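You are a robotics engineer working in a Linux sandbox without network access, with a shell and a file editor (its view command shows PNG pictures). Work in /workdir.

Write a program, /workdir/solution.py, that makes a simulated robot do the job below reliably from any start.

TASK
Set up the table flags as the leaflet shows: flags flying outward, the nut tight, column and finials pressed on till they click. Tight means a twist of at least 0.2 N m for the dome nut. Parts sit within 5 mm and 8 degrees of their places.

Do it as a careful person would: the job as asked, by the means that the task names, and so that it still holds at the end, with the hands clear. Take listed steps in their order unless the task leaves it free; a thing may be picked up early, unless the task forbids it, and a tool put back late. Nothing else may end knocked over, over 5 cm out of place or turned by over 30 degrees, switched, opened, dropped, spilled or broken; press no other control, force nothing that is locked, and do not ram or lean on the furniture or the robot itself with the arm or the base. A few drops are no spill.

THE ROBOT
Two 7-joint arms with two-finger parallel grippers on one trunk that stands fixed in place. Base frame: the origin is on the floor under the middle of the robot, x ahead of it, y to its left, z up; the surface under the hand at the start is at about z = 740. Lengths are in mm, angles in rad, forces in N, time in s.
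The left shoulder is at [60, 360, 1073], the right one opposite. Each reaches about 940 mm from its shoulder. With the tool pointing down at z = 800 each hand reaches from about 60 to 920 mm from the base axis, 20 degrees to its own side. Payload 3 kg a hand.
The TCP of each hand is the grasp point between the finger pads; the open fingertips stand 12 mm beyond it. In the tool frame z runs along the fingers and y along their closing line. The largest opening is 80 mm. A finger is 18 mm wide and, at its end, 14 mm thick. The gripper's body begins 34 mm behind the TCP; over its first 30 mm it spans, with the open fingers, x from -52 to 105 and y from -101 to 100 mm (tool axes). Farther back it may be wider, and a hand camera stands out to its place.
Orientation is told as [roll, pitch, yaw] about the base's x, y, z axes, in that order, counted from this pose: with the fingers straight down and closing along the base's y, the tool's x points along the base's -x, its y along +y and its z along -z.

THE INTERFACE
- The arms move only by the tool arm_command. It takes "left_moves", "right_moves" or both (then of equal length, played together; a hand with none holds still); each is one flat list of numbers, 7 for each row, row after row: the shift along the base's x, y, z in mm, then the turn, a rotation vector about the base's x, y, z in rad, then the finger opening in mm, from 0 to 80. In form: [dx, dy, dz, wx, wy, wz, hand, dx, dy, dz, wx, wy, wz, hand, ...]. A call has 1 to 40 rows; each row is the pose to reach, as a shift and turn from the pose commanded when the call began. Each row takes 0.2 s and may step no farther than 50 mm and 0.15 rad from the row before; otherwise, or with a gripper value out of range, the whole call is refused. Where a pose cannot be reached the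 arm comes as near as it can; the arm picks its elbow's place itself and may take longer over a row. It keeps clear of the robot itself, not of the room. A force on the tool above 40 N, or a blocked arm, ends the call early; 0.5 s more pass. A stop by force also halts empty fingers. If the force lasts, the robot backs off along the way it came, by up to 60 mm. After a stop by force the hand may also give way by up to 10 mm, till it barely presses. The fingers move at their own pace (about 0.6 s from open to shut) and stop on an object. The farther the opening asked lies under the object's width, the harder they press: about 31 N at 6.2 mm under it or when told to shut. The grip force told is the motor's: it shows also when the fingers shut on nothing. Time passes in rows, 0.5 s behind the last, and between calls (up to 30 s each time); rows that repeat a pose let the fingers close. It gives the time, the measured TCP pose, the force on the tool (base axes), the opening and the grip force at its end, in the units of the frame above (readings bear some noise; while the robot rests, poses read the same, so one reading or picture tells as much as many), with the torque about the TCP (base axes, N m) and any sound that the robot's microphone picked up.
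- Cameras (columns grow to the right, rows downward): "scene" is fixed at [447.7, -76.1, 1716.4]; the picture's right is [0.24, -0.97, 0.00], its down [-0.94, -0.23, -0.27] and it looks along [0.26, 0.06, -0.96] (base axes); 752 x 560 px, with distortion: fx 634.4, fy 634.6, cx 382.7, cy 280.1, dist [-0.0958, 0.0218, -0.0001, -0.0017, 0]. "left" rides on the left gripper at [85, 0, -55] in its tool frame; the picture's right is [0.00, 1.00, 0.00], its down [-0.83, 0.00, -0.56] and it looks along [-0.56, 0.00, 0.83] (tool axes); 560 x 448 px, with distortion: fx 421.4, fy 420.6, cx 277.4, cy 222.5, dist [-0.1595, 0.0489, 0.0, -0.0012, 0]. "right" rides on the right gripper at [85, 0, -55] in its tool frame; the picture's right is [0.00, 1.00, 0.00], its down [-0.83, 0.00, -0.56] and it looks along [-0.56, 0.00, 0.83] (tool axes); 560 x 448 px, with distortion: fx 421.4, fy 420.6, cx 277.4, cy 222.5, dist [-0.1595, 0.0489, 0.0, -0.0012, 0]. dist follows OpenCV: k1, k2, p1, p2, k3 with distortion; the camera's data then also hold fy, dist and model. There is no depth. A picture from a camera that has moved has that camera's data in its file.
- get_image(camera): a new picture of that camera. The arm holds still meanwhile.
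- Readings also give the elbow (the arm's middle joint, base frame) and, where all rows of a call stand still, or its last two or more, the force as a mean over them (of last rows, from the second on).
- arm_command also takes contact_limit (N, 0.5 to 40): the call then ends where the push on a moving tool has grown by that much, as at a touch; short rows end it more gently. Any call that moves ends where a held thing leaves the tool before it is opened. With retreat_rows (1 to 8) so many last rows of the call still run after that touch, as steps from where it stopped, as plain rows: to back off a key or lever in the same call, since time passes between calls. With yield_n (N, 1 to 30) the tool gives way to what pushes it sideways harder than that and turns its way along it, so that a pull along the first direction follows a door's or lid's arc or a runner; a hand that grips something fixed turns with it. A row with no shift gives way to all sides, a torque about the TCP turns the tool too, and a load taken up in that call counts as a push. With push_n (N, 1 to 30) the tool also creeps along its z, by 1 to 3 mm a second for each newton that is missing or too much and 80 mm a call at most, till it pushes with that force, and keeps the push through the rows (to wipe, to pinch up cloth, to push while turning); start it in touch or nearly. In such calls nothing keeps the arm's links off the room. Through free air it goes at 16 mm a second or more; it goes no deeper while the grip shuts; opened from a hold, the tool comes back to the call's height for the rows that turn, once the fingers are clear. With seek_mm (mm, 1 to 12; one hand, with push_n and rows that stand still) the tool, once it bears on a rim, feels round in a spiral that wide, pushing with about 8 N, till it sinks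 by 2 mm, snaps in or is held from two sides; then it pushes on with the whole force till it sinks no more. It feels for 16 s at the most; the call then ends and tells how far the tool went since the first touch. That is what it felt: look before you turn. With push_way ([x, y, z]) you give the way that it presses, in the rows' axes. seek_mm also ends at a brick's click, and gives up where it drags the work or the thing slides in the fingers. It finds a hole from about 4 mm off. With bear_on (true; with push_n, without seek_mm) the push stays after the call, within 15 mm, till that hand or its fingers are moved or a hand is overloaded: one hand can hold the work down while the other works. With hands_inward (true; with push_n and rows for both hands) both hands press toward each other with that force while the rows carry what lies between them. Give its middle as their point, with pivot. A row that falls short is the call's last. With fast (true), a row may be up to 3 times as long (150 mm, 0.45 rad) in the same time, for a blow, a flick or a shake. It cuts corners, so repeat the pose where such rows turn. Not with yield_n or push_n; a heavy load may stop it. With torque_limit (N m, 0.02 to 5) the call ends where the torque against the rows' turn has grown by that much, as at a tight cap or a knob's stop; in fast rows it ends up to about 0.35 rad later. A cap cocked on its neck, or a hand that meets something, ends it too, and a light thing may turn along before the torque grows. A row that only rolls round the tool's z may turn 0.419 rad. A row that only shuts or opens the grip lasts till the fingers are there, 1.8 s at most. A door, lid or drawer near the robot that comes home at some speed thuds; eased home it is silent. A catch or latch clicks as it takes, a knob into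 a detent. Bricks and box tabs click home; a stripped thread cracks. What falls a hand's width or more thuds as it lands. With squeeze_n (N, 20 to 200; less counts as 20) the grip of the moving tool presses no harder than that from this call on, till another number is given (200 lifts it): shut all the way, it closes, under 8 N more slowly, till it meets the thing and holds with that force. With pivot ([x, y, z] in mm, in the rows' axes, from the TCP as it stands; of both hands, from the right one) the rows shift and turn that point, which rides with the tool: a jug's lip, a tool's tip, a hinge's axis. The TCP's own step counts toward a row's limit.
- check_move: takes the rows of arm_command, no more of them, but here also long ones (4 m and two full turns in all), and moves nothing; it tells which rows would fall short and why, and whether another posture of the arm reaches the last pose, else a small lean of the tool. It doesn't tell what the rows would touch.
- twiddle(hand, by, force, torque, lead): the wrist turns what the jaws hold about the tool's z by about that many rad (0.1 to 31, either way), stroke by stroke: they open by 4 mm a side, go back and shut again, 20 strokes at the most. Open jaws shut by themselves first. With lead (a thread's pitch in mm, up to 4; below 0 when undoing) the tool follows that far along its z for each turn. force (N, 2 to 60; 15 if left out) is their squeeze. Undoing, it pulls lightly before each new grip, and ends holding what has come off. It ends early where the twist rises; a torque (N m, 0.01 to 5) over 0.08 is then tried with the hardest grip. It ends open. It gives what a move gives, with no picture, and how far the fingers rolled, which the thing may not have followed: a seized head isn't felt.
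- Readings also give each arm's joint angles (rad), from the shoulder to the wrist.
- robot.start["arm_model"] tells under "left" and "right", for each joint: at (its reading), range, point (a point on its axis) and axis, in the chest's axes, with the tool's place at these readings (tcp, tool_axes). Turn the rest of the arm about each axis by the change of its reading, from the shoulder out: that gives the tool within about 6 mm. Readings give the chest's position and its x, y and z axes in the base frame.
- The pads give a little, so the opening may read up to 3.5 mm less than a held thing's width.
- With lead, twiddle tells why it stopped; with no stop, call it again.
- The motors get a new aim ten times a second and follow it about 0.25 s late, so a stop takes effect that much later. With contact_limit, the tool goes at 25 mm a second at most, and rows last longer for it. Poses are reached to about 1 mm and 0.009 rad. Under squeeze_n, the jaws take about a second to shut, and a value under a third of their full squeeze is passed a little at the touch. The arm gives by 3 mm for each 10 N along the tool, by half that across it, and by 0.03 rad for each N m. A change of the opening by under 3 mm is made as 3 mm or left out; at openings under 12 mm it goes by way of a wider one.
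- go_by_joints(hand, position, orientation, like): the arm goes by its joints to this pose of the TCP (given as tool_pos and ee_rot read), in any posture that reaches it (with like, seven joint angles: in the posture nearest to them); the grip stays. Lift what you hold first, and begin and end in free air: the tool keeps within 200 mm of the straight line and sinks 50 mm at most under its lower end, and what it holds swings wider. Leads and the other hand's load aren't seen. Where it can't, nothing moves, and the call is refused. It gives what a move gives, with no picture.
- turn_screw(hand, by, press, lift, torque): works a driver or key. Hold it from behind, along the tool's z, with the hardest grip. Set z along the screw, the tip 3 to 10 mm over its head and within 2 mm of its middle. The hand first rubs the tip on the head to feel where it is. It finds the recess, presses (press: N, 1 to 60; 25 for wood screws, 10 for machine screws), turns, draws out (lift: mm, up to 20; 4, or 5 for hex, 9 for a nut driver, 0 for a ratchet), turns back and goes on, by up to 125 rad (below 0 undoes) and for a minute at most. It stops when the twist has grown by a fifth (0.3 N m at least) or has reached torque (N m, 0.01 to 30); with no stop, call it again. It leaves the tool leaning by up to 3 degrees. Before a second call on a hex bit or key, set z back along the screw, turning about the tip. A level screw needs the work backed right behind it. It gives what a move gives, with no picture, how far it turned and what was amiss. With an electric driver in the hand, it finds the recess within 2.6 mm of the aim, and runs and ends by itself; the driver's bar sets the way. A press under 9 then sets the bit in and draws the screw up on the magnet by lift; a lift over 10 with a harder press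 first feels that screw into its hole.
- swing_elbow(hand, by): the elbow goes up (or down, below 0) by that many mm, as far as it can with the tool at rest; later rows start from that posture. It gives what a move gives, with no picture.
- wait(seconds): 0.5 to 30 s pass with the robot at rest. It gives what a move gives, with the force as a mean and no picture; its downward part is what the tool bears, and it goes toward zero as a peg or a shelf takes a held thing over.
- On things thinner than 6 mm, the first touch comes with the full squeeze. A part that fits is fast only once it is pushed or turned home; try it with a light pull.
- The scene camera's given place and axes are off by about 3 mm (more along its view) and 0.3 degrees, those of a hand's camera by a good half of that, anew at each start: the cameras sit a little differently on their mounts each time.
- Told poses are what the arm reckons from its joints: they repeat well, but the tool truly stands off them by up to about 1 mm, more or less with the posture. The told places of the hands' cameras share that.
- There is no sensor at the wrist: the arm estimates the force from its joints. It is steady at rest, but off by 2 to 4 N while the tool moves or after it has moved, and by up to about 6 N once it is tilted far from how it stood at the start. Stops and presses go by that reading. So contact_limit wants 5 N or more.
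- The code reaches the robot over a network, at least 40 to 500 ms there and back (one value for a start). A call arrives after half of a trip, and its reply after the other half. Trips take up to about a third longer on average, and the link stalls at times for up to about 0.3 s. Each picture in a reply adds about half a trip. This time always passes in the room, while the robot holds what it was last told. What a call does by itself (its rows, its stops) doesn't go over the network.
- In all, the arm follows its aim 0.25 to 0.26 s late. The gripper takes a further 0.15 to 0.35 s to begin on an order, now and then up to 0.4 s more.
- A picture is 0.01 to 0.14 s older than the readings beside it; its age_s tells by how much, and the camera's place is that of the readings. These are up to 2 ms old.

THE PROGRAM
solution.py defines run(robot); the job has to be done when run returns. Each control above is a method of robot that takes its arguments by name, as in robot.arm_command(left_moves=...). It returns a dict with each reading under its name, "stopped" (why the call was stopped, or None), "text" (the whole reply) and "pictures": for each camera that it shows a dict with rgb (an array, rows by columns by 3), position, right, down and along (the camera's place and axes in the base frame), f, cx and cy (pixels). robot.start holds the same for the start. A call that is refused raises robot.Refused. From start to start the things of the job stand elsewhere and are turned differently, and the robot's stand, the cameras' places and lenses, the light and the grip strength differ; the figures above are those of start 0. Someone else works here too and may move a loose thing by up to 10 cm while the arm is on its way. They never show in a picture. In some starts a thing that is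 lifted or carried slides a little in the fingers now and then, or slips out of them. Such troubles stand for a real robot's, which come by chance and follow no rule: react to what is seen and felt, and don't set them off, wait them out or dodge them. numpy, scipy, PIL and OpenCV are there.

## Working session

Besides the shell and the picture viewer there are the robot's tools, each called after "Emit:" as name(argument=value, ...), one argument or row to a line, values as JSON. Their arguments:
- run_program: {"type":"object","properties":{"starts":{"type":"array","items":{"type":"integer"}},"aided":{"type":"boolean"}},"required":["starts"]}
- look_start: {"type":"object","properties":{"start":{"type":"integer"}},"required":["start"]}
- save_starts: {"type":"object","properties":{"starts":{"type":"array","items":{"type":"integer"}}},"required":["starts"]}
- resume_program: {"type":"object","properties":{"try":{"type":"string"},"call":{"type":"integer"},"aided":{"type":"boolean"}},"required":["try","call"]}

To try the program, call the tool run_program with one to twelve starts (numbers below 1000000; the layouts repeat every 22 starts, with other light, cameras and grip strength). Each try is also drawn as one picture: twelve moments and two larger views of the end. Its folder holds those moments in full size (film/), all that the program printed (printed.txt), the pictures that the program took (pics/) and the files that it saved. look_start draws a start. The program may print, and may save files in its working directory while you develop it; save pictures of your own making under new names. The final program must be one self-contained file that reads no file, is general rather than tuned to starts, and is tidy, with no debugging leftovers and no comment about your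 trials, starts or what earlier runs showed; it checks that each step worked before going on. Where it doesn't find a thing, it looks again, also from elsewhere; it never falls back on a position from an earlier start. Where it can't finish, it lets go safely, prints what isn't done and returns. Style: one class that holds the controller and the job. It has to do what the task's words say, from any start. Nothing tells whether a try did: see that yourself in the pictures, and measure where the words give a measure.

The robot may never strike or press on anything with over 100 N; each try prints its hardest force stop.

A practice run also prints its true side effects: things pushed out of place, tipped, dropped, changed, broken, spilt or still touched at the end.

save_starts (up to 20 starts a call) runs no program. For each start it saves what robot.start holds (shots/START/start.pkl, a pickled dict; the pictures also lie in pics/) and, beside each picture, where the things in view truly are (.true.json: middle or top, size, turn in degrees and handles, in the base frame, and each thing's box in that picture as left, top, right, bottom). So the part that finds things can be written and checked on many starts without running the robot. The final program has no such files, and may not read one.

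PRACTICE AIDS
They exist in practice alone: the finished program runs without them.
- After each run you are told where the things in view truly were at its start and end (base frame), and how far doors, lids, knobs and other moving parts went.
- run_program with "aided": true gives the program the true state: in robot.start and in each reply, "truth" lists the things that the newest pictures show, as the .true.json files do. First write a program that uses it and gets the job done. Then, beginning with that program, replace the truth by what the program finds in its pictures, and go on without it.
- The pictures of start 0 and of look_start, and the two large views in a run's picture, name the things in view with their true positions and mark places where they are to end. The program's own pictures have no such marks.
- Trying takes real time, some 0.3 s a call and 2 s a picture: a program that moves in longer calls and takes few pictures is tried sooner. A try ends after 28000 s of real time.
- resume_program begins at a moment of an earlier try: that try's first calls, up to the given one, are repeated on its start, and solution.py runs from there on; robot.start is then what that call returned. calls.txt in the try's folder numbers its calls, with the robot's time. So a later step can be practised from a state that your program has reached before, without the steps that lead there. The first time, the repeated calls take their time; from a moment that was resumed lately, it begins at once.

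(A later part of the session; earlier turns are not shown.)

```bash
cd /workdir && wc -l src/*.py devlib.py devrun.py && cat build.sh && cat src/a_head.py src/b_shapes.py
```

```text
  154 src/a_head.py
  122 src/b_shapes.py
  246 src/c_vision.py
  191 src/d_room.py
   71 src/e_move.py
  114 src/f_look.py
  302 src/g_job.py
   20 devlib.py
   61 devrun.py
 1281 total
#!/bin/bash
cd /workdir
if [ "$1" = final ]; then (cat src/*.py; printf '\n\ndef run(robot):\n    FlagStandJob(robot).run()\n') > solution.py
else cat src/*.py devlib.py devrun.py > solution.py; fi
python3 -m py_compile solution.py && wc -l solution.py
"""Sets up the table flag stand as its leaflet shows.

Lengths are in mm, angles in degrees unless a name says otherwise, and poses are 4x4 matrices
in the robot's base frame. Things are found by fitting their shapes to the edges in pictures.
"""
from contextlib import contextmanager
from functools import partial
from heapq import heappop, heappush
from itertools import product
from types import SimpleNamespace as Record

import cv2
import numpy as np
from numpy.linalg import inv, norm
from scipy.spatial.distance import cdist
from scipy.spatial.transform import Rotation

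TABLE = 740.0
HANDS = ("left", "right")
SIDE = {"left": 1, "right": -1}
UP = np.array([0.0, 0.0, 1.0])
SAME = np.eye(4)


def shift(x=0.0, y=0.0, z=0.0):
    pose = np.eye(4)
    pose[:3, 3] = x, y, z
    return pose


def turn(x=0.0, y=0.0, z=0.0):
    """The turn by a rotation vector."""
    return motion([0, 0, 0, x, y, z])


def motion(six):
    """Poses from rows of a shift and a rotation vector."""
    six = np.asarray(six, float)
    pose = np.tile(SAME, six.shape[:-1] + (1, 1))
    pose[..., :3, :3] = Rotation.from_rotvec(six[..., 3:], degrees=True).as_matrix()
    pose[..., :3, 3] = six[..., :3]
    return pose


def rotation_vector(pose):
    return Rotation.from_matrix(pose[..., :3, :3]).as_rotvec(degrees=True)


def carry(pose, points):
    """The points as moved by a pose, or by each of a stack of poses."""
    if pose.ndim == 3:
        return points @ pose[:, :3, :3].transpose(0, 2, 1) + pose[:, None, :3, 3]
    return np.asarray(points, float) @ pose[:3, :3].T + pose[:3, 3]


def first(items):
    return items[0]


def heading(vector):
    return np.degrees(np.arctan2(vector[1], vector[0]))


def wrap(angle):
    return (angle + 180) % 360 - 180


def unit(vectors):
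    return vectors / np.maximum(norm(vectors, axis=-1, keepdims=True), 1e-9)


def spread(points, count):
    """So many of the points, far apart."""
    chosen, gaps = [], norm(points - points.mean(0), axis=1)
    for _ in range(int(count)):
        chosen.append(points[gaps.argmax()])
        gaps = np.minimum(gaps, norm(points - chosen[-1], axis=1))
    return np.array(chosen)


def grid(**spans):
    """All small motions with the named coordinates within (reach, step)."""
    axes = []
    for name in ("x", "y", "z", "rx", "ry", "rz"):
        reach, step = spans.get(name, (0, 1))
        axes.append(np.arange(-round(reach / step), round(reach / step) + 1) * float(step))
    return np.stack(np.meshgrid(*axes, indexing="ij"), -1).reshape(-1, 6)


# The hand: the tool pointing down, the camera's mount, and the straight edges of an open pad.
DOWN = turn(y=180)
MOUNT = shift(85, 0, -55) @ turn(y=-34.216) @ turn(z=90)
PAD_EDGES = np.array([[[9, 42, 9.39], [9, 48, 9.55]], [[9, 49.28, 8.5], [9, 49.36, -4]],
                      [[7, 48.34, -5.5], [-7, 48.33, -5.5]], [[-9, 47.5, -5.32], [-9, 42, -5.16]]])

# Boxes round the left hand (the right one is its mirror image) and balls round its wrist, in the tool's frame.
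HAND_BOXES = np.array([[[-22, -104, -60], [22, 104, -34]], [[-32, -104, -100], [32, 104, -60]],
                       [[-52, -16, -66], [-20, 16, -34]], [[66, -18, -88], [112, 18, -40]],
                       [[20, -18, -100], [90, 18, -60]], [[-35, 0, -150], [35, 92, -100]],
                       [[-20, -85, -126], [20, 0, -100]]], float)
WRIST_BALLS = np.array([[0, 0, z] for z in (-120, -150, -180, -210, -250)], float)
SHOULDER = {h: np.array([60.0, 360 * SIDE[h], 1073]) for h in HANDS}
UPPER_ARM, FOREARM, WRIST_BACK, WRIST_ASIDE = 326.6, 392.8, 207, 88
PARK = {h: shift(380, 360 * SIDE[h], 1090) @ DOWN for h in HANDS}
SURVEY = ((510, 300, 10, 0), (510, 70, 10, 0), (790, 70, -27, 180), (790, 270, -27, 180))  # x, y, lean, yaw

# Pictures: the mix of channels in which edges are sought, the slope of a faint edge, and how a loose thing may move.
TONES = np.array([[0.33, 0.34, 0.33], [0.9, 0, -0.9], [0.5, -1, 0.5]], np.float32).T
FAINT = 0.3
ON_TABLE = (20, 20, 0.7, 0.1, 0.1, 20)

# The kit: where parts sit on the base, whose front is its -y side, and on the holders.
STEPS = ("column", "yoke", "nut", "left pole", "right pole", "left flag", "right flag", "left finial", "right finial",
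         "sign")
BASE_SEATS = {"column": shift(0, 12, 18), "yoke": shift(0, 12, 63), "nut": shift(0, 12, 75), "sign": shift(0, -33, 18)}
POLE_SEAT = shift(44.8, 0, 5.6) @ turn(y=12)  # on the yoke
COLLAR_TOP, POLE_SHOULDER = 100.0, 178.0
HOLDER_SOCKET = {h: shift(45 * SIDE[h], 48, 12) for h in HANDS}
HOLDER_PIN = {h: shift(50 * SIDE[h], -5, 12) @ turn(z=90 + 90 * SIDE[h]) for h in HANDS}
HOLDER_SLOT = shift(0, -52, 12)
PERIOD = {"column": 90, "yoke": 180, "sign": 180, "leaflet": 180, "nut": 1, "finial": 1, "pole": 1}

# How each kind of part is held and put in: its width between the pads, where it is gripped, the opening on the way
# to it, how far above its seat it can first touch, and under which height it has gone in.
HANDLING = {"base": Record(width=10, spots=[(0, 12, 31.5)], opening=34),
            "column": Record(width=20, spots=[(0, 0, 37)], opening=46, mouth=14, home=7),
            "yoke": Record(width=20, spots=[(18, 0, 13.5), (-18, 0, 13.5)], opening=44, mouth=21, home=3),
            "nut": Record(width=25.5, spots=[(0, 0, 13.5)], opening=48, mouth=9, home=7.5),
            "pole": Record(width=6, spots=[(0, 0, 166)], opening=34, mouth=34, home=6),
            "flag": Record(width=12, spots=[(0, 0, 66)], opening=36, mouth=90, home=6),
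            "finial": Record(width=13, spots=[(0, 0, 15)], opening=36, mouth=12, home=6),
            "sign": Record(width=6, spots=[(0, 0, 41)], opening=26, mouth=11, home=6)}
TRIALS = ((0, 0), (1.3, 0), (-1.3, 0), (0, 1.3), (0, -1.3), (0, 0), (2.6, 0), (-2.6, 0), (1.4, 1.4), (-1.4, -1.4))
LOW = TABLE + 64  # the tool stays under this height with the base


class Mishap(Exception):
    """A step went wrong, and the table has to be looked at again."""


class FlagStandJob:
    """The controller of the two arms and the job that they do."""

    def __init__(self, robot):
        self.robot = robot
        self.opening = {h: 80.0 for h in HANDS}
        self.offset = {h: np.zeros(3) for h in HANDS}  # from told tool places to those of the cameras
        self.mount = {h: MOUNT for h in HANDS}
        self.held = {h: None for h in HANDS}
        self.tool, self.table_colour = {}, {}
        self.things = self.make_things()
        self.site = None  # where the base is to stand
        self.reading, self.heard, self.idle = None, "", 0.0
        self.note(robot.start)
    # ------------------------------------------------------------------ shapes

    @staticmethod
    def solid(rings, pose=SAME, colour=None):
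        """A convex solid through a stack of rings of points, with its faces and edges."""
        rings = carry(pose, rings)
        levels, n = rings.shape[:2]
        corners = rings.reshape(-1, 3)
        sides = list(product(range(levels - 1), range(n)))
        quads = [(k * n + i, k * n + (i + 1) % n, (k + 1) * n + (i + 1) % n, (k + 1) * n + i) for k, i in sides]
        quads += [tuple(k * n + j * n // 4 + n // 8 for j in range(4)) for k in (0, levels - 1)]
        quads = corners[np.array(quads)]
        normals = unit(np.cross(quads[:, 2] - quads[:, 0], quads[:, 3] - quads[:, 1]))
        normals *= np.sign(((quads[:, 0] - corners.mean(0)) * normals).sum(1))[:, None]
        edges = [(k * n + i, (k + 1) * n + i, k * n + i, k * n + (i - 1) % n) for k, i in sides]
        edges += [(k * n + i, k * n + (i + 1) % n, (k - 1) * n + i if k else len(sides),
                   k * n + i if k < levels - 1 else len(sides) + 1) for k, i in product(range(levels), range(n))]
        edges = np.array(edges)
        return Record(corners=corners, quads=quads, normals=normals, levels=(normals * quads[:, 0]).sum(1),
                      edges=edges, sharp=(normals[edges[:, 2]] * normals[edges[:, 3]]).sum(1) < 0.8,
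                      middle=corners.mean(0), radius=norm(corners - corners.mean(0), axis=1).max(), colour=colour)

    def block(self, levels, pose=SAME, colour=None):
        """A stack of rectangles, each given as (z, half length, half width)."""
        return self.solid([[(a, b, z), (-a, b, z), (-a, -b, z), (a, -b, z)] for z, a, b in levels], pose, colour)

    def lathe(self, levels, pose=SAME, colour=None):
        """A stack of circles, each given as (z, radius)."""
        a = np.radians(np.arange(0, 360, 15))
        return self.solid([np.c_[r * np.cos(a), r * np.sin(a), np.full(len(a), z)] for z, r in levels], pose, colour)

    def plate(self, height, half_length, half_width, radius, colour):
        """A plate with round corners."""
        a = np.radians(np.concatenate([np.linspace(0, 90, 6) + 90 * k for k in range(4)]))
        centres = np.repeat([(1, 1), (-1, 1), (-1, -1), (1, -1)], 6, 0) * [half_length - radius, half_width - radius]
        ring = centres + radius * np.c_[np.cos(a), np.sin(a)]
        return self.solid([np.c_[ring, np.full(len(a), z)] for z in (0, height)], colour=colour)

    @staticmethod
    def skin(solid, gap):
        """Points spread over a solid's surface."""
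        points = []
        for a, b, c, d in solid.quads:
            u = np.linspace(0, 1, int(norm(b - a) / gap) + 2)[:, None, None]
            v = np.linspace(0, 1, int(norm(d - a) / gap) + 2)[None, :, None]
            points.append(((a + u * (b - a)) * (1 - v) + (d + u * (c - d)) * v).reshape(-1, 3))
        points = np.concatenate(points)
        return points[np.unique(np.round(points / (0.6 * gap)), axis=0, return_index=True)[1]]

    def make_things(self):
        block, lathe = self.block, self.lathe
        socket = [turn(z=a) @ shift(44, 0, 1.7) @ turn(y=12) for a in (0, 180)]
        shapes = {
            "base": [self.plate(17.6, 85, 50, 8, "grey"),
                     block([(0, 5, 5), (12, 5, 5), (14, 3.5, 3.5)], BASE_SEATS["column"]),
                     block([(0, 44, 6.5), (11, 44, 6.5)], BASE_SEATS["sign"], "gold")],
            "column": [block([(0, 10, 10), (45, 10, 10)]),
                       block([(45, 5, 5), (53, 5, 5), (55, 3.5, 3.5)], colour="silver"),
                       lathe([(55, 3), (65, 3), (66, 2)], colour="silver")],
            "yoke": [block([(0, 38, 10), (12, 38, 10)], colour="gold"), block([(11, 5.3, 5.3), (12.05, 5.3, 5.3)])]
                    + [lathe([(0, 8), (38, 8)], pose, "gold") for pose in socket],
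            "nut": [lathe([(0, 12.8), (11, 12.8)]), lathe([(11, 12.8), (18, 8.5), (19.6, 1)], colour="silver")],
            "sign": [block([(0, 40, 3), (36, 40, 3)], colour="pale")],
            "leaflet": [block([(0, 210, 96.5), (265, 210, 1)], colour="pale")]}
        for hand, colour in zip(HANDS, ("blue", "red")):
            shapes[hand + " finial"] = [lathe([(0, 6.5), (13, 6.5), (15, 4.3)], colour="gold"),
                                        lathe([(15, 4.3), (19.5, 7), (31, 0.8)], colour="gold")]
            shapes[hand + " pole"] = [lathe([(0, 3), (POLE_SHOULDER, 3)]), lathe([(POLE_SHOULDER, 2), (189.6, 2)]),
                                      lathe([(88, 6.5), (COLLAR_TOP, 6.5)], colour="gold")]
            shapes[hand + " flag"] = [lathe([(0, 6), (75, 6)], colour=colour),
                                      block([(0, 55, 1), (75, 55, 1)], shift(61), colour)]
            shapes[hand + " holder"] = [block([(0, 75, 70), (12, 75, 70)], colour="beech"),
                                        lathe([(0, 9), (24, 9)], HOLDER_SOCKET[hand]),
                                        lathe([(0, 2.5), (35, 2.5)], HOLDER_PIN[hand])]
        shapes["left holder"] += [block([(0, 30, 2.5), (10, 30, 2.5)], HOLDER_SLOT @ shift(y=y)) for y in (-6, 6)]
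        things = {}
        for name, solids in shapes.items():
            skins = [self.skin(s, np.clip(s.radius / 12, 3, 14)) for s in solids]
            points = np.concatenate(skins)
            middle = (points.min(0) + points.max(0)) / 2
            boxes = np.array([(s.corners.min(0), s.corners.max(0)) for s in solids])
            marks = [(s.colour, s.middle + (0.85 if s.radius > 50 else 0.6) * (spread(skin, 4 + s.radius // 8) - s.middle))
                     for s, skin in zip(solids, skins) if s.colour]
            kind = name.split()[-1]
            things[name] = Record(name=name, kind=kind, solids=solids, boxes=boxes, points=points, marks=marks,
                                  middle=middle, radius=norm(points - middle, axis=1).max(), period=PERIOD.get(kind, 360),
                                  enough=0.13 if kind in ("column", "nut") else 0.25,
                                  pose=None, score=0, on=None, grip=None, taken=None, fitted=False)
        return things

    @staticmethod
    def hidden(solids, points, eye):
        """Which of the points the solids hide from the eye."""
        result = np.zeros(len(points), bool)
        rays = unit(points - eye)
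        for solid in solids:
            near = ~result & (norm(np.cross(rays, solid.middle - eye), axis=1) < solid.radius)
            if near.any():
                a = points[near] @ solid.normals.T - solid.levels + 0.04
                b = eye @ solid.normals.T - solid.levels + 0.04
                t = a / np.where(a == b, 1e-9, a - b)
                result[near] = ~((a > 0) & (b > 0)).any(1) & (np.where(a > 0, t, 0).max(1) < np.where(b > 0, t, 1).min(1))
        return result

    def outline(self, solids, eye, gap):
        """Points on the edges that show from the eye, with their directions and weights."""
        starts, spans = [], []
        for solid in solids:
            front = solid.normals @ eye > solid.levels
            one, other = front[solid.edges[:, 2]], front[solid.edges[:, 3]]
            edges = solid.edges[(one != other) | (solid.sharp & one)]
            starts.append(solid.corners[edges[:, 0]])
            spans.append(solid.corners[edges[:, 1]] - starts[-1])
        starts, spans = np.concatenate(starts), np.concatenate(spans)
        seen = norm(np.cross(spans, unit(starts - eye)), axis=1) / gap
        counts = np.maximum(1, np.round(seen)).astype(int)
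        edge = np.repeat(np.arange(len(counts)), counts)
        along = (np.arange(len(edge)) - (np.cumsum(counts) - counts)[edge] + 0.5) / counts[edge]
        points = starts[edge] + spans[edge] * along[:, None]
        keep = ~self.hidden(solids, points, eye)
        return points[keep], unit(spans)[edge][keep], (seen / counts)[edge][keep]
```

```bash
cd /workdir && cat src/c_vision.py
```

```text
    # ---------------------------------------------------------------- pictures

    def photograph(self, hand):
        """A view from the hand's camera, with the pose of the tool that it was taken from."""
        picture = self.robot.get_image(camera=hand)["pictures"][hand]
        told = shift(*picture["position"])
        told[:3, :3] = Rotation.from_matrix(np.c_[picture["right"], picture["down"], picture["along"]]).as_matrix()
        tool = told @ inv(MOUNT)
        self.offset[hand] = tool[:3, 3] - self.reading[hand + "_tool_pos"]
        self.set_tool(hand, tool)
        view = Record(hand=hand, tool=tool, pose=tool @ self.mount[hand], rgb=picture["rgb"].astype(np.float32),
                      focal=np.array([picture["f"], picture.get("fy", picture["f"])]),
                      centre=np.array([picture["cx"], picture["cy"]]), dist=picture.get("dist", np.zeros(5)),
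                      width=self.reading[hand + "_width"])
        if hand in self.table_colour:
            self.develop(view)
        return view

    @staticmethod
    def project(view, points, camera=None):
        camera = view.pose if camera is None else camera
        local = (points - camera[:3, 3]) @ camera[:3, :3]
        x, y = (np.clip(local[..., i] / np.maximum(local[..., 2], 1), -3, 3) for i in (0, 1))
        k1, k2, p1, p2, k3 = view.dist
        r = x * x + y * y
        gain = 1 + r * (k1 + r * (k2 + r * k3)) + 2 * (p1 * y + p2 * x)
        return np.stack([x * gain + p2 * r, y * gain + p1 * r], -1) * view.focal + view.centre

    @staticmethod
    def lookup(image, pixels):
        """The image's values at the nearest pixels."""
        height, width = image.shape[:2]
        pixels = (pixels + 0.5).astype(int)
        return image[pixels[..., 1].clip(0, height - 1), pixels[..., 0].clip(0, width - 1)]

    @staticmethod
    def profiles(image, pixels, normals, reach):
        """The image's slope across edges, every half pixel."""
        steps = np.arange(-reach - 1, reach + 1.1, 0.5)
        values = 0
        for aside in (-1.5, 0, 1.5):
            at = (pixels + aside * normals[:, ::-1] * [-1, 1])[:, None] + normals[:, None] * steps[:, None]
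            values = values + cv2.remap(image, at.astype(np.float32), None, cv2.INTER_CUBIC,
                                        borderMode=cv2.BORDER_REPLICATE) / 3
        return steps[1:-1], values[:, 2:] - values[:, :-2]

    def calibrate(self, hand, views):
        """Finds how the camera sits from the open pads in its pictures, and its colour cast from the table."""
        spans = np.repeat(PAD_EDGES[:, 1] - PAD_EDGES[:, 0], 12, 0)
        points = np.repeat(PAD_EDGES[:, 0], 12, 0) + spans * np.tile(np.linspace(0, 1, 12), 4)[:, None]
        points, spans = np.r_[points, points * [1, -1, 1]], np.r_[spans, spans * [-1, 1, -1]]
        grey = cv2.GaussianBlur(np.mean([np.sqrt(v.rgb.mean(2) + 10) for v in views], 0), (0, 0), 0.8)
        lens = views[0]
        ways = self.project(lens, points + 0.01 * spans, MOUNT) - self.project(lens, points, MOUNT)
        normals = unit(ways[:, ::-1] * [1, -1])
        shifts = grid(x=(6, 0.5), y=(6, 0.5), z=(6, 0.5))[:, :3]
        pixels = self.project(lens, points - shifts[:, None], MOUNT)
        contrast = self.lookup(grey, pixels + 2 * normals) - self.lookup(grey, pixels - 2 * normals)
        mount = shift(*shifts[np.tanh(contrast / 2).mean(1).argmax()]) @ MOUNT
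        free = np.eye(6)[[0, 1, 2, 5]]
        for _ in range(5):
            pixels = self.project(lens, points, mount)
            steps, slopes = self.profiles(grey, pixels, normals, 3)
            peaks = np.maximum(slopes - 0.6 * slopes.max(1, keepdims=True), 0) + 1e-9
            misses = (peaks * steps).sum(1) / peaks.sum(1)
            weights = slopes.max(1).clip(0, 0.6) / np.sqrt(0.3 + np.abs(misses))
            effect = np.stack([((self.project(lens, points, mount @ m) - pixels) * normals).sum(1) * 10
                               for m in motion(0.1 * free)], 1)
            mount = mount @ motion(np.linalg.lstsq(effect * weights[:, None], misses * weights, rcond=None)[0] @ free)
        self.mount[hand] = mount
        samples = []
        for view in views:
            view.pose = view.tool @ mount
            pixels = self.project(view, grid(x=(170, 8), y=(340, 8))[:, :3] + [690, 20, TABLE])
            samples.append(self.lookup(view.rgb, pixels)[self.lookup(self.open_area(view), pixels) > 0])
        self.table_colour[hand] = np.median(np.concatenate(samples), 0)
        for view in views:
            self.develop(view)

    @staticmethod
    def table_places(step):
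        return grid(x=(340, step), y=(460, step))[:, :3] + [810, 15, TABLE]

    def open_area(self, view):
        """The mask of the picture without its rim and the fingers."""
        mask = np.zeros(view.rgb.shape[:2], np.uint8)
        mask[1:-1, 1:-1] = 1
        for low, high in self.finger_boxes(view.width):
            pixels = self.project(view, carry(view.tool, list(product(*zip(low, high)))))
            cv2.fillConvexPoly(mask, cv2.convexHull(np.round(pixels).astype(np.int32)), 0)
        return cv2.erode(mask, np.ones((5, 5), np.uint8))

    def develop(self, view):
        """Adds to a view its maps of colours and of edge directions."""
        rgb = view.rgb * (100 / self.table_colour[view.hand]).astype(np.float32)
        view.open = self.open_area(view)
        red, green, blue = cv2.split(np.log(cv2.GaussianBlur(rgb, (0, 0), 1.2) + 4))
        warm, yellow, light = red - green, green - blue, green - np.log(104)
        tint = warm + yellow
        grey = (tint > -0.55) & (tint < -0.19)
        masks = {"grey": grey, "silver": grey & (light > -0.15), "blue": tint < -0.55,
                 "red": warm > 0.42, "gold": (yellow > 0.33) & (warm < 0.35), "pale": (tint > -0.4) & (tint < -0.07),
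                 "beech": (tint > 0.1) & (warm < 0.3) & (yellow < 0.33)}
        view.colours = {name: mask * view.open for name, mask in masks.items()}
        view.tones = cv2.GaussianBlur(np.sqrt(rgb + 10), (0, 0), 0.8) @ TONES
        dx, dy = (cv2.Sobel(view.tones, -1, *order, scale=0.125) for order in ((1, 0), (0, 1)))
        xx, xy, yy = (dx * dx).sum(2), (dx * dy).sum(2), (dy * dy).sum(2)
        view.edges = cv2.GaussianBlur(np.dstack([xx - yy, 2 * xy]) / (xx + yy + FAINT ** 2)[..., None], (0, 0), 0.8)
        view.edges = (view.edges[..., 0] + 1j * view.edges[..., 1]) * view.open

    # ----------------------------------------------------------- finding things

    def in_sight(self, view, points, things):
        """Which points of these things no other known thing hides."""
        result = np.ones(len(points), bool)
        eye = view.pose[:3, 3]
        rays = unit(points - eye)
        for other in self.known(but=things):
            near = norm(np.cross(rays, carry(other.pose, other.middle) - eye), axis=1) < other.radius
            if near.any():
                back = inv(other.pose)
                result[near] &= ~self.hidden(other.solids, carry(back, points[near]), carry(back, eye))
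        return result

    def edges_seen(self, thing, pose, view, gap):
        """The thing's visible edge points, about gap pixels apart, their pixels, normals there and weights."""
        eye = carry(inv(pose), view.pose[:3, 3])
        points, ways, weights = self.outline(thing.solids, eye, gap * norm(eye - thing.middle) / view.focal[0])
        ahead, points = carry(pose, points + 0.1 * ways), carry(pose, points)
        keep = self.in_sight(view, points, [thing])
        pixels = self.project(view, points[keep])
        normals = unit((self.project(view, ahead[keep]) - pixels)[:, ::-1] * [1, -1])
        return points[keep], pixels, normals, weights[keep]

    def facing(self, thing, pose, views):
        """The views that have the thing in their picture."""
        points = carry(pose, thing.points[::20])
        return [view for view in views if self.lookup(view.open, self.project(view, points)).any()]

    def edge_scores(self, thing, pose, views, moves=SAME[None]):
        """How well the pictures show the thing's edges after each of the small moves, from 0 to 1."""
        total, count = np.zeros(len(moves)), 3
        for view in self.facing(thing, pose, views):
            points, _, normals, weights = self.edges_seen(thing, pose, view, np.clip(thing.radius / 12, 3, 12))
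            pixels = self.project(view, carry(moves, points))
            total += (self.lookup(view.edges, pixels) @ (weights * (normals @ [1, -1j]) ** 2)).real
            count = count + self.lookup(view.open, pixels) @ weights
        return total / count

    def colour_shares(self, marks, pose, views, shifts=np.zeros((1, 3))):
        """Which share of the marks has its colour in the pictures after each of the shifts."""
        total, count = np.zeros(len(shifts)), 0.25 * sum(len(points) for _, points in marks)
        for (colour, points), view in product(marks, views):
            pixels = self.project(view, carry(pose, points) + shifts[:, None])
            total += self.lookup(view.colours[colour], pixels).sum(1)
            count = count + self.lookup(view.open, pixels).sum(1)
        return total / count

    def judge(self, thing, pose, views):
        """How well edges and colours together show the thing at this pose, from 0 to 1."""
        share = self.colour_shares(thing.marks, pose, views)[0]
        return self.edge_scores(thing, pose, views)[0] * min(1, 0.3 + 1.4 * share)

    def match(self, view, pixels, normals, width):
        """How far the picture's edges are from the pixels, within about that width, and how far to trust it."""
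        steps, slopes = self.profiles(view.tones, pixels, normals, int(2.5 * width + 1))
        slopes = norm(slopes, axis=2)
        before, at, after = slopes[:, :-2], slopes[:, 1:-1], slopes[:, 2:]
        peak = (at >= before) & (at > after)
        misses = steps[1:-1] + 0.25 * peak * (before - after) / np.minimum(before - 2 * at + after, -1e-6)
        trust = peak * at ** 2 / (at ** 2 + FAINT ** 2) * np.exp(-0.5 * (misses / width) ** 2)
        return (trust * misses).sum(1) / (trust.sum(1) + 1e-9), trust.max(1)

    def fit(self, things, views, frame, freedom, widths=(3, 2, 1.5, 1, 1, 1)):
        """The move that lays the things, given with their poses, on the edges in the pictures.

        The freedom tells how far they may be off along and about the axes of the frame.
        """
        six = np.zeros(6)
        pairs = [(thing, pose, view) for thing, pose in things for view in self.facing(thing, pose, views)]
        for width in widths:
            move = frame @ motion(six) @ inv(frame)
            nudges = frame @ motion(six + 0.02 * np.eye(6)) @ inv(frame) @ inv(move)
            stiffness = np.diag(1 / np.square(freedom))
            pull = -stiffness @ six
            for thing, pose, view in pairs:
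                seen = self.edges_seen(thing, move @ pose, view, 3)
                points, pixels, normals, weights = (a[self.lookup(view.open, seen[1]) > 0] for a in seen)
                if not len(points):
                    continue
                misses, trust = self.match(view, pixels, normals, width)
                weights = weights * trust
                effect = ((self.project(view, carry(nudges, points)) - pixels) * normals).sum(2) / 0.02
                stiffness += effect * weights @ effect.T
                pull += effect @ (weights * misses)
            six += np.linalg.solve(stiffness, pull)
        return frame @ motion(six) @ inv(frame)

    def best_nearby(self, thing, pose, views, frame, sixes):
        """The best edge score and pose among small motions along and about the axes of the frame."""
        moves = frame @ motion(sixes) @ inv(frame)
        scores = self.edge_scores(thing, pose, views, moves)
        return scores.max(), moves[scores.argmax()] @ pose

    def likely_poses(self, thing, views, rest, places, yaws):
        """Rows of score, x, y, z and yaw where the thing, resting so, has its colour and its surroundings don't."""
        colour, marks = thing.marks[0]
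        extent = carry(rest, thing.points)
        low, high = extent.min(0) - [8, 8, 0], extent.max(0) + [8, 8, 0]
        level = max(carry(rest, marks)[:, 2].min() - 5, low[2]) if thing.radius < 50 else low[2]
        ring = [(*(low + (high - low) * [i / 3, j / 3, 0])[:2], level)
                for i, j in product(range(4), repeat=2) if i * j % 3 == 0]
        places = places[self.colour_shares([(colour, [marks.mean(0)])], rest, views, places) > 0.4]
        for other in self.known(but=[thing]):
            places = places[self.gaps_to(other, places + (low[2] + 5) * UP) > 2]
        rows = []
        for yaw in yaws:
            scores = (self.colour_shares(thing.marks, turn(z=yaw) @ rest, views, places)
                      - 0.7 * self.colour_shares([(colour, ring)], turn(z=yaw), views, places))
            rows.append(np.c_[scores, places, np.full(len(places), yaw)])
        rows = np.concatenate(rows)
        return rows[rows[:, 0] > rows[:, 0].max(initial=0) - 0.25]

    def search(self, thing, views, rests=(SAME,), around=SAME, reach=np.inf, swing=180):
        """The best score and pose of a thing that rests on the table in one of the given ways."""
        step = np.clip(thing.radius / 12, 3, 16)
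        places = self.table_places(step)
        places = places[(norm((places - around[:3, 3])[:, :2], axis=1) < reach) & (places[:, 0] < 950 + thing.radius)]
        found = []
        for rest in rests:
            rest = shift(*-carry(rest, thing.marks[0][1].mean(0))[:2]) @ rest
            notch = np.degrees(step / norm(carry(rest, thing.points)[:, :2], axis=1).max())
            half = min(swing, thing.period / 2 if abs(rest[2, 2]) > 0.99 else 180)
            rows = self.likely_poses(thing, views, rest, places, heading(around[:, 0]) + np.arange(-half, half, notch))
            near = grid(x=(1.6 * step, 0.4 * step), y=(1.6 * step, 0.4 * step), rz=(min(half, 1.2 * notch), 0.4 * notch))
            for _ in range(12 if thing.radius > 50 else 60):
                if not len(rows):
                    break
                _, *place, yaw = rows[rows[:, 0].argmax()]
                found.append(self.best_nearby(thing, shift(*place) @ turn(z=yaw) @ rest, views, shift(*place), near))
                rows = rows[(norm(rows[:, 1:4] - place, axis=1) > 2.1 * step)
                            | (np.abs(wrap(rows[:, 4] - yaw)) > 1.5 * notch)]
        poses = [self.fit([(thing, pose)], views, shift(*pose[:3, 3]), ON_TABLE) @ pose
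                 for _, pose in sorted(found, key=first, reverse=True)[:3]]
        return max(((self.judge(thing, pose, views), pose) for pose in poses), key=first, default=(0, None))
```

```bash
cd /workdir && cat src/d_room.py src/e_move.py
```

```text
    # ------------------------------------------------------------ room and reach

    def known(self, but=()):
        return [t for t in self.things.values() if t.pose is not None and all(t is not other for other in but)]

    def obstacles(self, but=()):
        """Points on all known things, and on a fence before whatever stands to the left of the kit."""
        clouds = {t.name: carry(t.pose, t.points) for t in self.known(but)}
        edge = max([450] + [carry(t.pose, t.points)[:, 1].max() + 30 for t in self.known() if t.kind == "holder"])
        fence = np.r_[grid(x=(200, 20), z=(90, 15))[:, :3] + [820, edge, TABLE + 90],
                      grid(x=(200, 20), y=(80, 20))[:, :3] + [820, edge + 80, TABLE + 180]]
        return np.concatenate([fence, *clouds.values()])

    @staticmethod
    def finger_boxes(width):
        half = width / 2
        boxes = np.array([[[-9.5, half, -7], [9.5, half + 14, 12]], [[-12, half, -34], [12, half + 27, -7]]])
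        return np.r_[boxes, np.sort(boxes * [1, -1, 1], axis=1)]

    @staticmethod
    def box_gaps(points, boxes):
        """How far each point is from the nearest of the boxes; below 0 inside."""
        out = np.maximum(boxes[:, None, 0] - points, points - boxes[:, None, 1])
        return (norm(np.maximum(out, 0), axis=2) + np.minimum(out.max(2), 0)).min(0)

    def gaps_to(self, thing, points):
        return self.box_gaps(carry(inv(thing.pose), points), thing.boxes)

    def least_gap(self, boxes, pose, points, most=30):
        """How near the points come to the boxes at this pose, or most if they stay farther off."""
        points = carry(inv(pose), points)
        for axis, (low, high) in enumerate(zip(boxes[:, 0].min(0) - most, boxes[:, 1].max(0) + most)):
            points = points[(points[:, axis] > low) & (points[:, axis] < high)]
        return self.box_gaps(points, boxes).min(initial=most)

    @staticmethod
    def attitude(hand, tool):
        """The tool's lean from straight down as a rotation vector, its yaw as the wrist counts it, and its bearing."""
        axis = np.cross(-UP, tool[:3, 2])
        lean = unit(axis) * np.degrees(np.arctan2(norm(axis), -tool[2, 2]))
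        bearing = heading(tool[:3, 3] - SHOULDER[hand])
        middle = bearing - 45 * SIDE[hand]
        return lean, middle + wrap(heading(-(turn(*-lean) @ tool)[:, 0]) - middle), bearing

    def way(self, hand, start, goal):
        """The way between two poses as a function of its shares, with its length and its angle."""
        (lean, yaw, _), (end_lean, end_yaw, _) = self.attitude(hand, start), self.attitude(hand, goal)
        span = np.r_[goal[:3, 3] - start[:3, 3], end_lean - lean]

        def at(share):
            return motion(np.r_[start[:3, 3], lean] + share * span) @ turn(z=yaw + share * (end_yaw - yaw)) @ DOWN
        return at, norm(span[:3]), norm(span[3:]) + abs(end_yaw - yaw)

    @staticmethod
    def posture(hand, tool):
        """Where wrist and elbow are for a pose of the tool, with the elbow up, and how the wrist is bent."""
        flange = carry(tool, [0, 0, -WRIST_BACK]) - SHOULDER[hand]
        out = unit(flange * [1, 1, 0])
        across = np.array([-out[1], out[0], 0])
        tilt = np.arctan2(tool[:3, 2] @ out, -tool[2, 2])
        wrist = flange - WRIST_ASIDE * (np.cos(tilt) * out + np.sin(tilt) * UP)
        stretch = norm(wrist)
        cosine = (UPPER_ARM ** 2 + stretch ** 2 - FOREARM ** 2) / (2 * UPPER_ARM * stretch)
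        rise = np.arcsin(wrist[2] / stretch) + np.arccos(np.clip(cosine, -1, 1))
        elbow = UPPER_ARM * (np.cos(rise) * out + np.sin(rise) * UP)
        bend = np.degrees(np.arctan2((wrist - elbow) @ out, (elbow - wrist)[2]) - tilt) - 12
        return Record(wrist=wrist + SHOULDER[hand], elbow=elbow + SHOULDER[hand], inward=-SIDE[hand] * across,
                      stretch=stretch, bend=bend, sideways=abs(np.degrees(np.arcsin(tool[:3, 2] @ across))))

    def strain(self, hand, tool, slack=0):
        """How awkward a pose is for the arm; infinite if it is out of reach."""
        arm = self.posture(hand, tool)
        _, yaw, bearing = self.attitude(hand, tool)
        if not (230 < arm.stretch < 700 + slack and arm.bend > -15 - slack
                and arm.sideways < np.clip(10 + 0.5 * arm.bend, 10, 40) + slack
                and abs(yaw - bearing + 45 * SIDE[hand]) < 148 + slack):
            return np.inf
        return max(0, arm.stretch - 650) / 12 + abs(yaw - bearing) / 90 + arm.sideways / 15

    def clearance(self, hand, tool, width, points, load=None):
        """How near the arm comes to the points or the table; the load is a held thing's boxes and grip."""
        body = np.sort(HAND_BOXES * [1, SIDE[hand], 1], axis=1)
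        gaps = [self.least_gap(np.r_[body, self.finger_boxes(width)], tool, points),
                (body * tool[2, :3]).min(1).sum(1).min() + tool[2, 3] - TABLE]
        if load:
            gaps.append(self.least_gap(load[0], tool @ load[1], points))
        arm = self.posture(hand, tool)
        forearm = arm.wrist + np.linspace(0, 0.5, 5)[:, None] * (arm.elbow - arm.wrist)
        balls = np.r_[carry(tool, WRIST_BALLS), forearm, forearm + 75 * arm.inward]
        radii = np.repeat([51, 62, 60], 5)
        high = points[points[:, 2] > balls[:, 2].min() - 90]
        return min(*gaps, (cdist(high, balls) - radii).min(initial=30))

    def is_free(self, hand, start, goal, gap_at, wanted):
        """Whether the way between two poses is within reach and keeps the wanted gap."""
        at, length, angle = self.way(hand, start, goal)
        sweep = length + 2.2 * angle + 1
        share = 1.0
        while share > 0:
            tool = at(share)
            spare = gap_at(tool) - wanted(tool)
            if spare < 0 or self.strain(hand, tool, slack=10) == np.inf:
                return False
            share -= (spare + max(wanted(tool), 4)) / sweep
        return True

    def route(self, hand, start, goal, width, points, load=None, ceiling=1200):
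        """The poses of a short free way to the goal, or None."""
        def gap_at(tool):
            return self.clearance(hand, tool, width, points, load)

        def wanted(tool):
            return min(margin, *(gap - 1.5 + 0.08 * norm((tool - end)[:3, 3]) for end, gap in ends))

        ends = [(end, gap_at(end)) for end in (start, goal)]
        margin = 14 if ceiling > TABLE + 100 else 6
        nodes = [start, goal]
        for end in (start, goal):
            back = unit((SHOULDER[hand] - end[:3, 3]) * [1, 1, 0])
            levels = [z for z in (end[2, 3], end[2, 3] + 16, 830, 900, 980, 1060, 1130, 1200) if end[2, 3] <= z <= ceiling]
            nodes += [shift(*(z - end[2, 3]) * UP + pull * back) @ end for z, pull in product(levels, (0, 60, 180))][1:]
        queue, done = [(0, 0, [0])], set()
        while queue:
            _, cost, path = heappop(queue)
            here = path[-1]
            if here in done or here and not self.is_free(hand, nodes[path[-2]], nodes[here], gap_at, wanted):
                continue
            if here == 1:
                return [nodes[i] for i in path[1:]]
            done.add(here)
            for i in set(range(len(nodes))) - done:
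                further = cost + 30 + norm((nodes[i] - nodes[here])[:3, 3])
                heappush(queue, (further + norm((nodes[i] - goal)[:3, 3]), further, path + [i]))
        return None

    # --------------------------------------------------------------- choosing grips

    @staticmethod
    def spins(thing):
        """The turns that leave the gripped part of a thing as it is."""
        if thing.kind == "base":
            return [SAME]
        return [turn(z=yaw) for yaw in np.arange(0, 360, 360 if thing.kind == "sign" else max(thing.period, 15))]

    @staticmethod
    def grasps(thing):
        """The ways to hold a thing, each as a cost and the tool's pose in the thing's frame."""
        yaws = {"base": (0, 90, 180, 270), "flag": (0, 180), "sign": (0, 180)}.get(thing.kind, (0,))
        floor = 18 if thing.kind == "base" else 0
        result = []
        for spot, yaw, tilt in product(HANDLING[thing.kind].spots, yaws, range(-50, 51, 10)):
            grasp = shift(*spot) @ shift(z=-5) @ turn(z=yaw) @ turn(y=tilt) @ shift(z=5) @ DOWN
            lowest = carry(grasp, [[9.5, 0, 12], [-9.5, 0, 12]])[:, 2].min()
            result.append((abs(tilt) / 4, shift(z=max(0, floor + 1.5 - lowest)) @ grasp))
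        return sorted(result, key=first)

    def easiest(self, hand, thing, poses, grasp, points, lift, bound):
        """The cost and the pose that suit the arm best, if it holds the thing so there and lift mm above."""
        best = bound, None
        handling = HANDLING[thing.kind]
        for pose in poses:
            tool, raised = pose @ grasp, pose @ shift(z=lift) @ grasp
            cost = max(self.strain(hand, tool), self.strain(hand, raised))
            if cost < best[0]:
                gap = min(self.clearance(hand, at, handling.opening, points)
                          for at in (tool, pose @ shift(z=lift / 2) @ grasp, raised, tool @ shift(z=-45)))
                cost += max(0, 16 - gap) / 2
                if gap > 3 and cost < best[0]:
                    best = cost, pose
        return best

    def plan(self, thing, targets, hands=HANDS, lift=20, grasps=None, ignore=()):
        """The best hand and grip to take a thing from where it is to one of the targets, or None."""
        best = Record(cost=np.inf)
        here, there = self.obstacles([thing]), self.obstacles([thing, *ignore])
        sources = [thing.pose @ spin for spin in self.spins(thing)]
        targets = [target @ spin for target in targets for spin in self.spins(thing)]
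        for (cost, grasp), hand in product(grasps or self.grasps(thing), hands):
            taking, source = self.easiest(hand, thing, sources, grasp, here, self.lift_out(thing), best.cost - cost)
            if source is None:
                continue
            putting, target = self.easiest(hand, thing, targets, grasp, there, lift, best.cost - cost - taking)
            if target is not None:
                best = Record(cost=cost + taking + putting, hand=hand, grasp=grasp, source=source, target=target)
        return best if best.cost < np.inf else None

    @staticmethod
    def lift_out(thing):
        """How far a thing has to be raised to be free of what it stands in."""
        return {"pole": 36, "flag": 46, "sign": 22, "base": 9}.get(thing.kind, 12)

    # ------------------------------------------------------------------- moving

    def set_tool(self, hand, tool):
        self.tool[hand] = tool
        if self.held[hand]:
            self.held[hand].pose = tool @ self.held[hand].grip

    def note(self, reply):
        """Takes in the readings of a reply."""
        self.reading = reply
        self.heard += "".join(line for line in reply["text"].splitlines() if line.startswith("heard"))
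        for hand in HANDS:
            tool = shift(*reply[hand + "_tool_pos"] + self.offset[hand])
            tool[:3, :3] = Rotation.from_euler("xyz", reply[hand + "_ee_rot"]).as_matrix()
            self.set_tool(hand, tool @ DOWN)

    def send(self, hand, poses, **options):
        """Moves the tool through the poses, a row each, and tells whether something stopped it."""
        start = self.tool[hand]
        rows = [[*(pose - start)[:3, 3], *np.radians(rotation_vector(pose @ inv(start))), self.opening[hand]]
                for pose in poses]
        self.note(self.robot.arm_command(**{hand + "_moves": np.ravel(rows).tolist()}, **options))
        thing = self.held[hand]
        if thing and self.reading[hand + "_width"] < 0.4 * HANDLING[thing.kind].width:
            self.held[hand] = thing.grip = None
            raise Mishap(f"the {thing.name} slipped out of the fingers")
        return bool(self.reading["stopped"])

    def glide(self, hand, goal, pace=1.0):
        """Moves straight to a pose, easing in and out."""
        at, length, angle = self.way(hand, self.tool[hand], goal)
        rows = max(length / 28, angle / 4.8, np.sqrt(length) / 2) / pace
        legs = int(rows // 38) + 1
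        eased = 0.5 - 0.5 * np.cos(np.linspace(0, np.pi, int(rows / legs) + 3)[1:])
        for leg in range(legs):
            drift = self.tool[hand] @ inv(at(leg / legs))
            if self.send(hand, [drift @ at((leg + share) / legs) for share in eased]):
                raise Mishap(f"the {hand} arm was stopped on its way")
        if norm((self.tool[hand] - goal)[:3, 3]) > 12:
            raise Mishap(f"the {hand} arm fell short")

    def feel(self, hand, goal, limit=7, step=2.0):
        """Moves slowly to a pose nearby, and tells whether it touched something on the way."""
        at, length, angle = self.way(hand, self.tool[hand], goal)
        rows = int(min(max(length / step, angle / 3), 39)) + 1
        return self.send(hand, [at((i + 1) / rows) for i in range(rows)], contact_limit=limit)

    def set_fingers(self, hand, opening):
        if opening != self.opening[hand]:
            self.opening[hand] = opening
            self.send(hand, [self.tool[hand]] * 2)

    def travel(self, hand, goal, ceiling=1200, opening=None):
        """Takes the hand to a pose round all known things, after parking the other hand."""
        other = HANDS[hand == "left"]
        if goal is not PARK[hand] and norm((self.tool[other] - PARK[other])[:3, 3]) > 20:
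            self.travel(other, PARK[other])
        thing = self.held[hand]
        if opening is not None:
            self.set_fingers(hand, opening)
        path = self.route(hand, self.tool[hand], goal, self.reading[hand + "_width"], self.obstacles([thing]),
                          thing and (thing.boxes, thing.grip), ceiling)
        if path is None:
            raise Mishap(f"the {hand} arm has no free way")
        for pose in path:
            self.glide(hand, pose, 0.7 if thing else 1)

    def push(self, hand, axis):
        """With what force the tool presses against the axis."""
        return np.dot(self.reading[hand + "_force"], axis)
```

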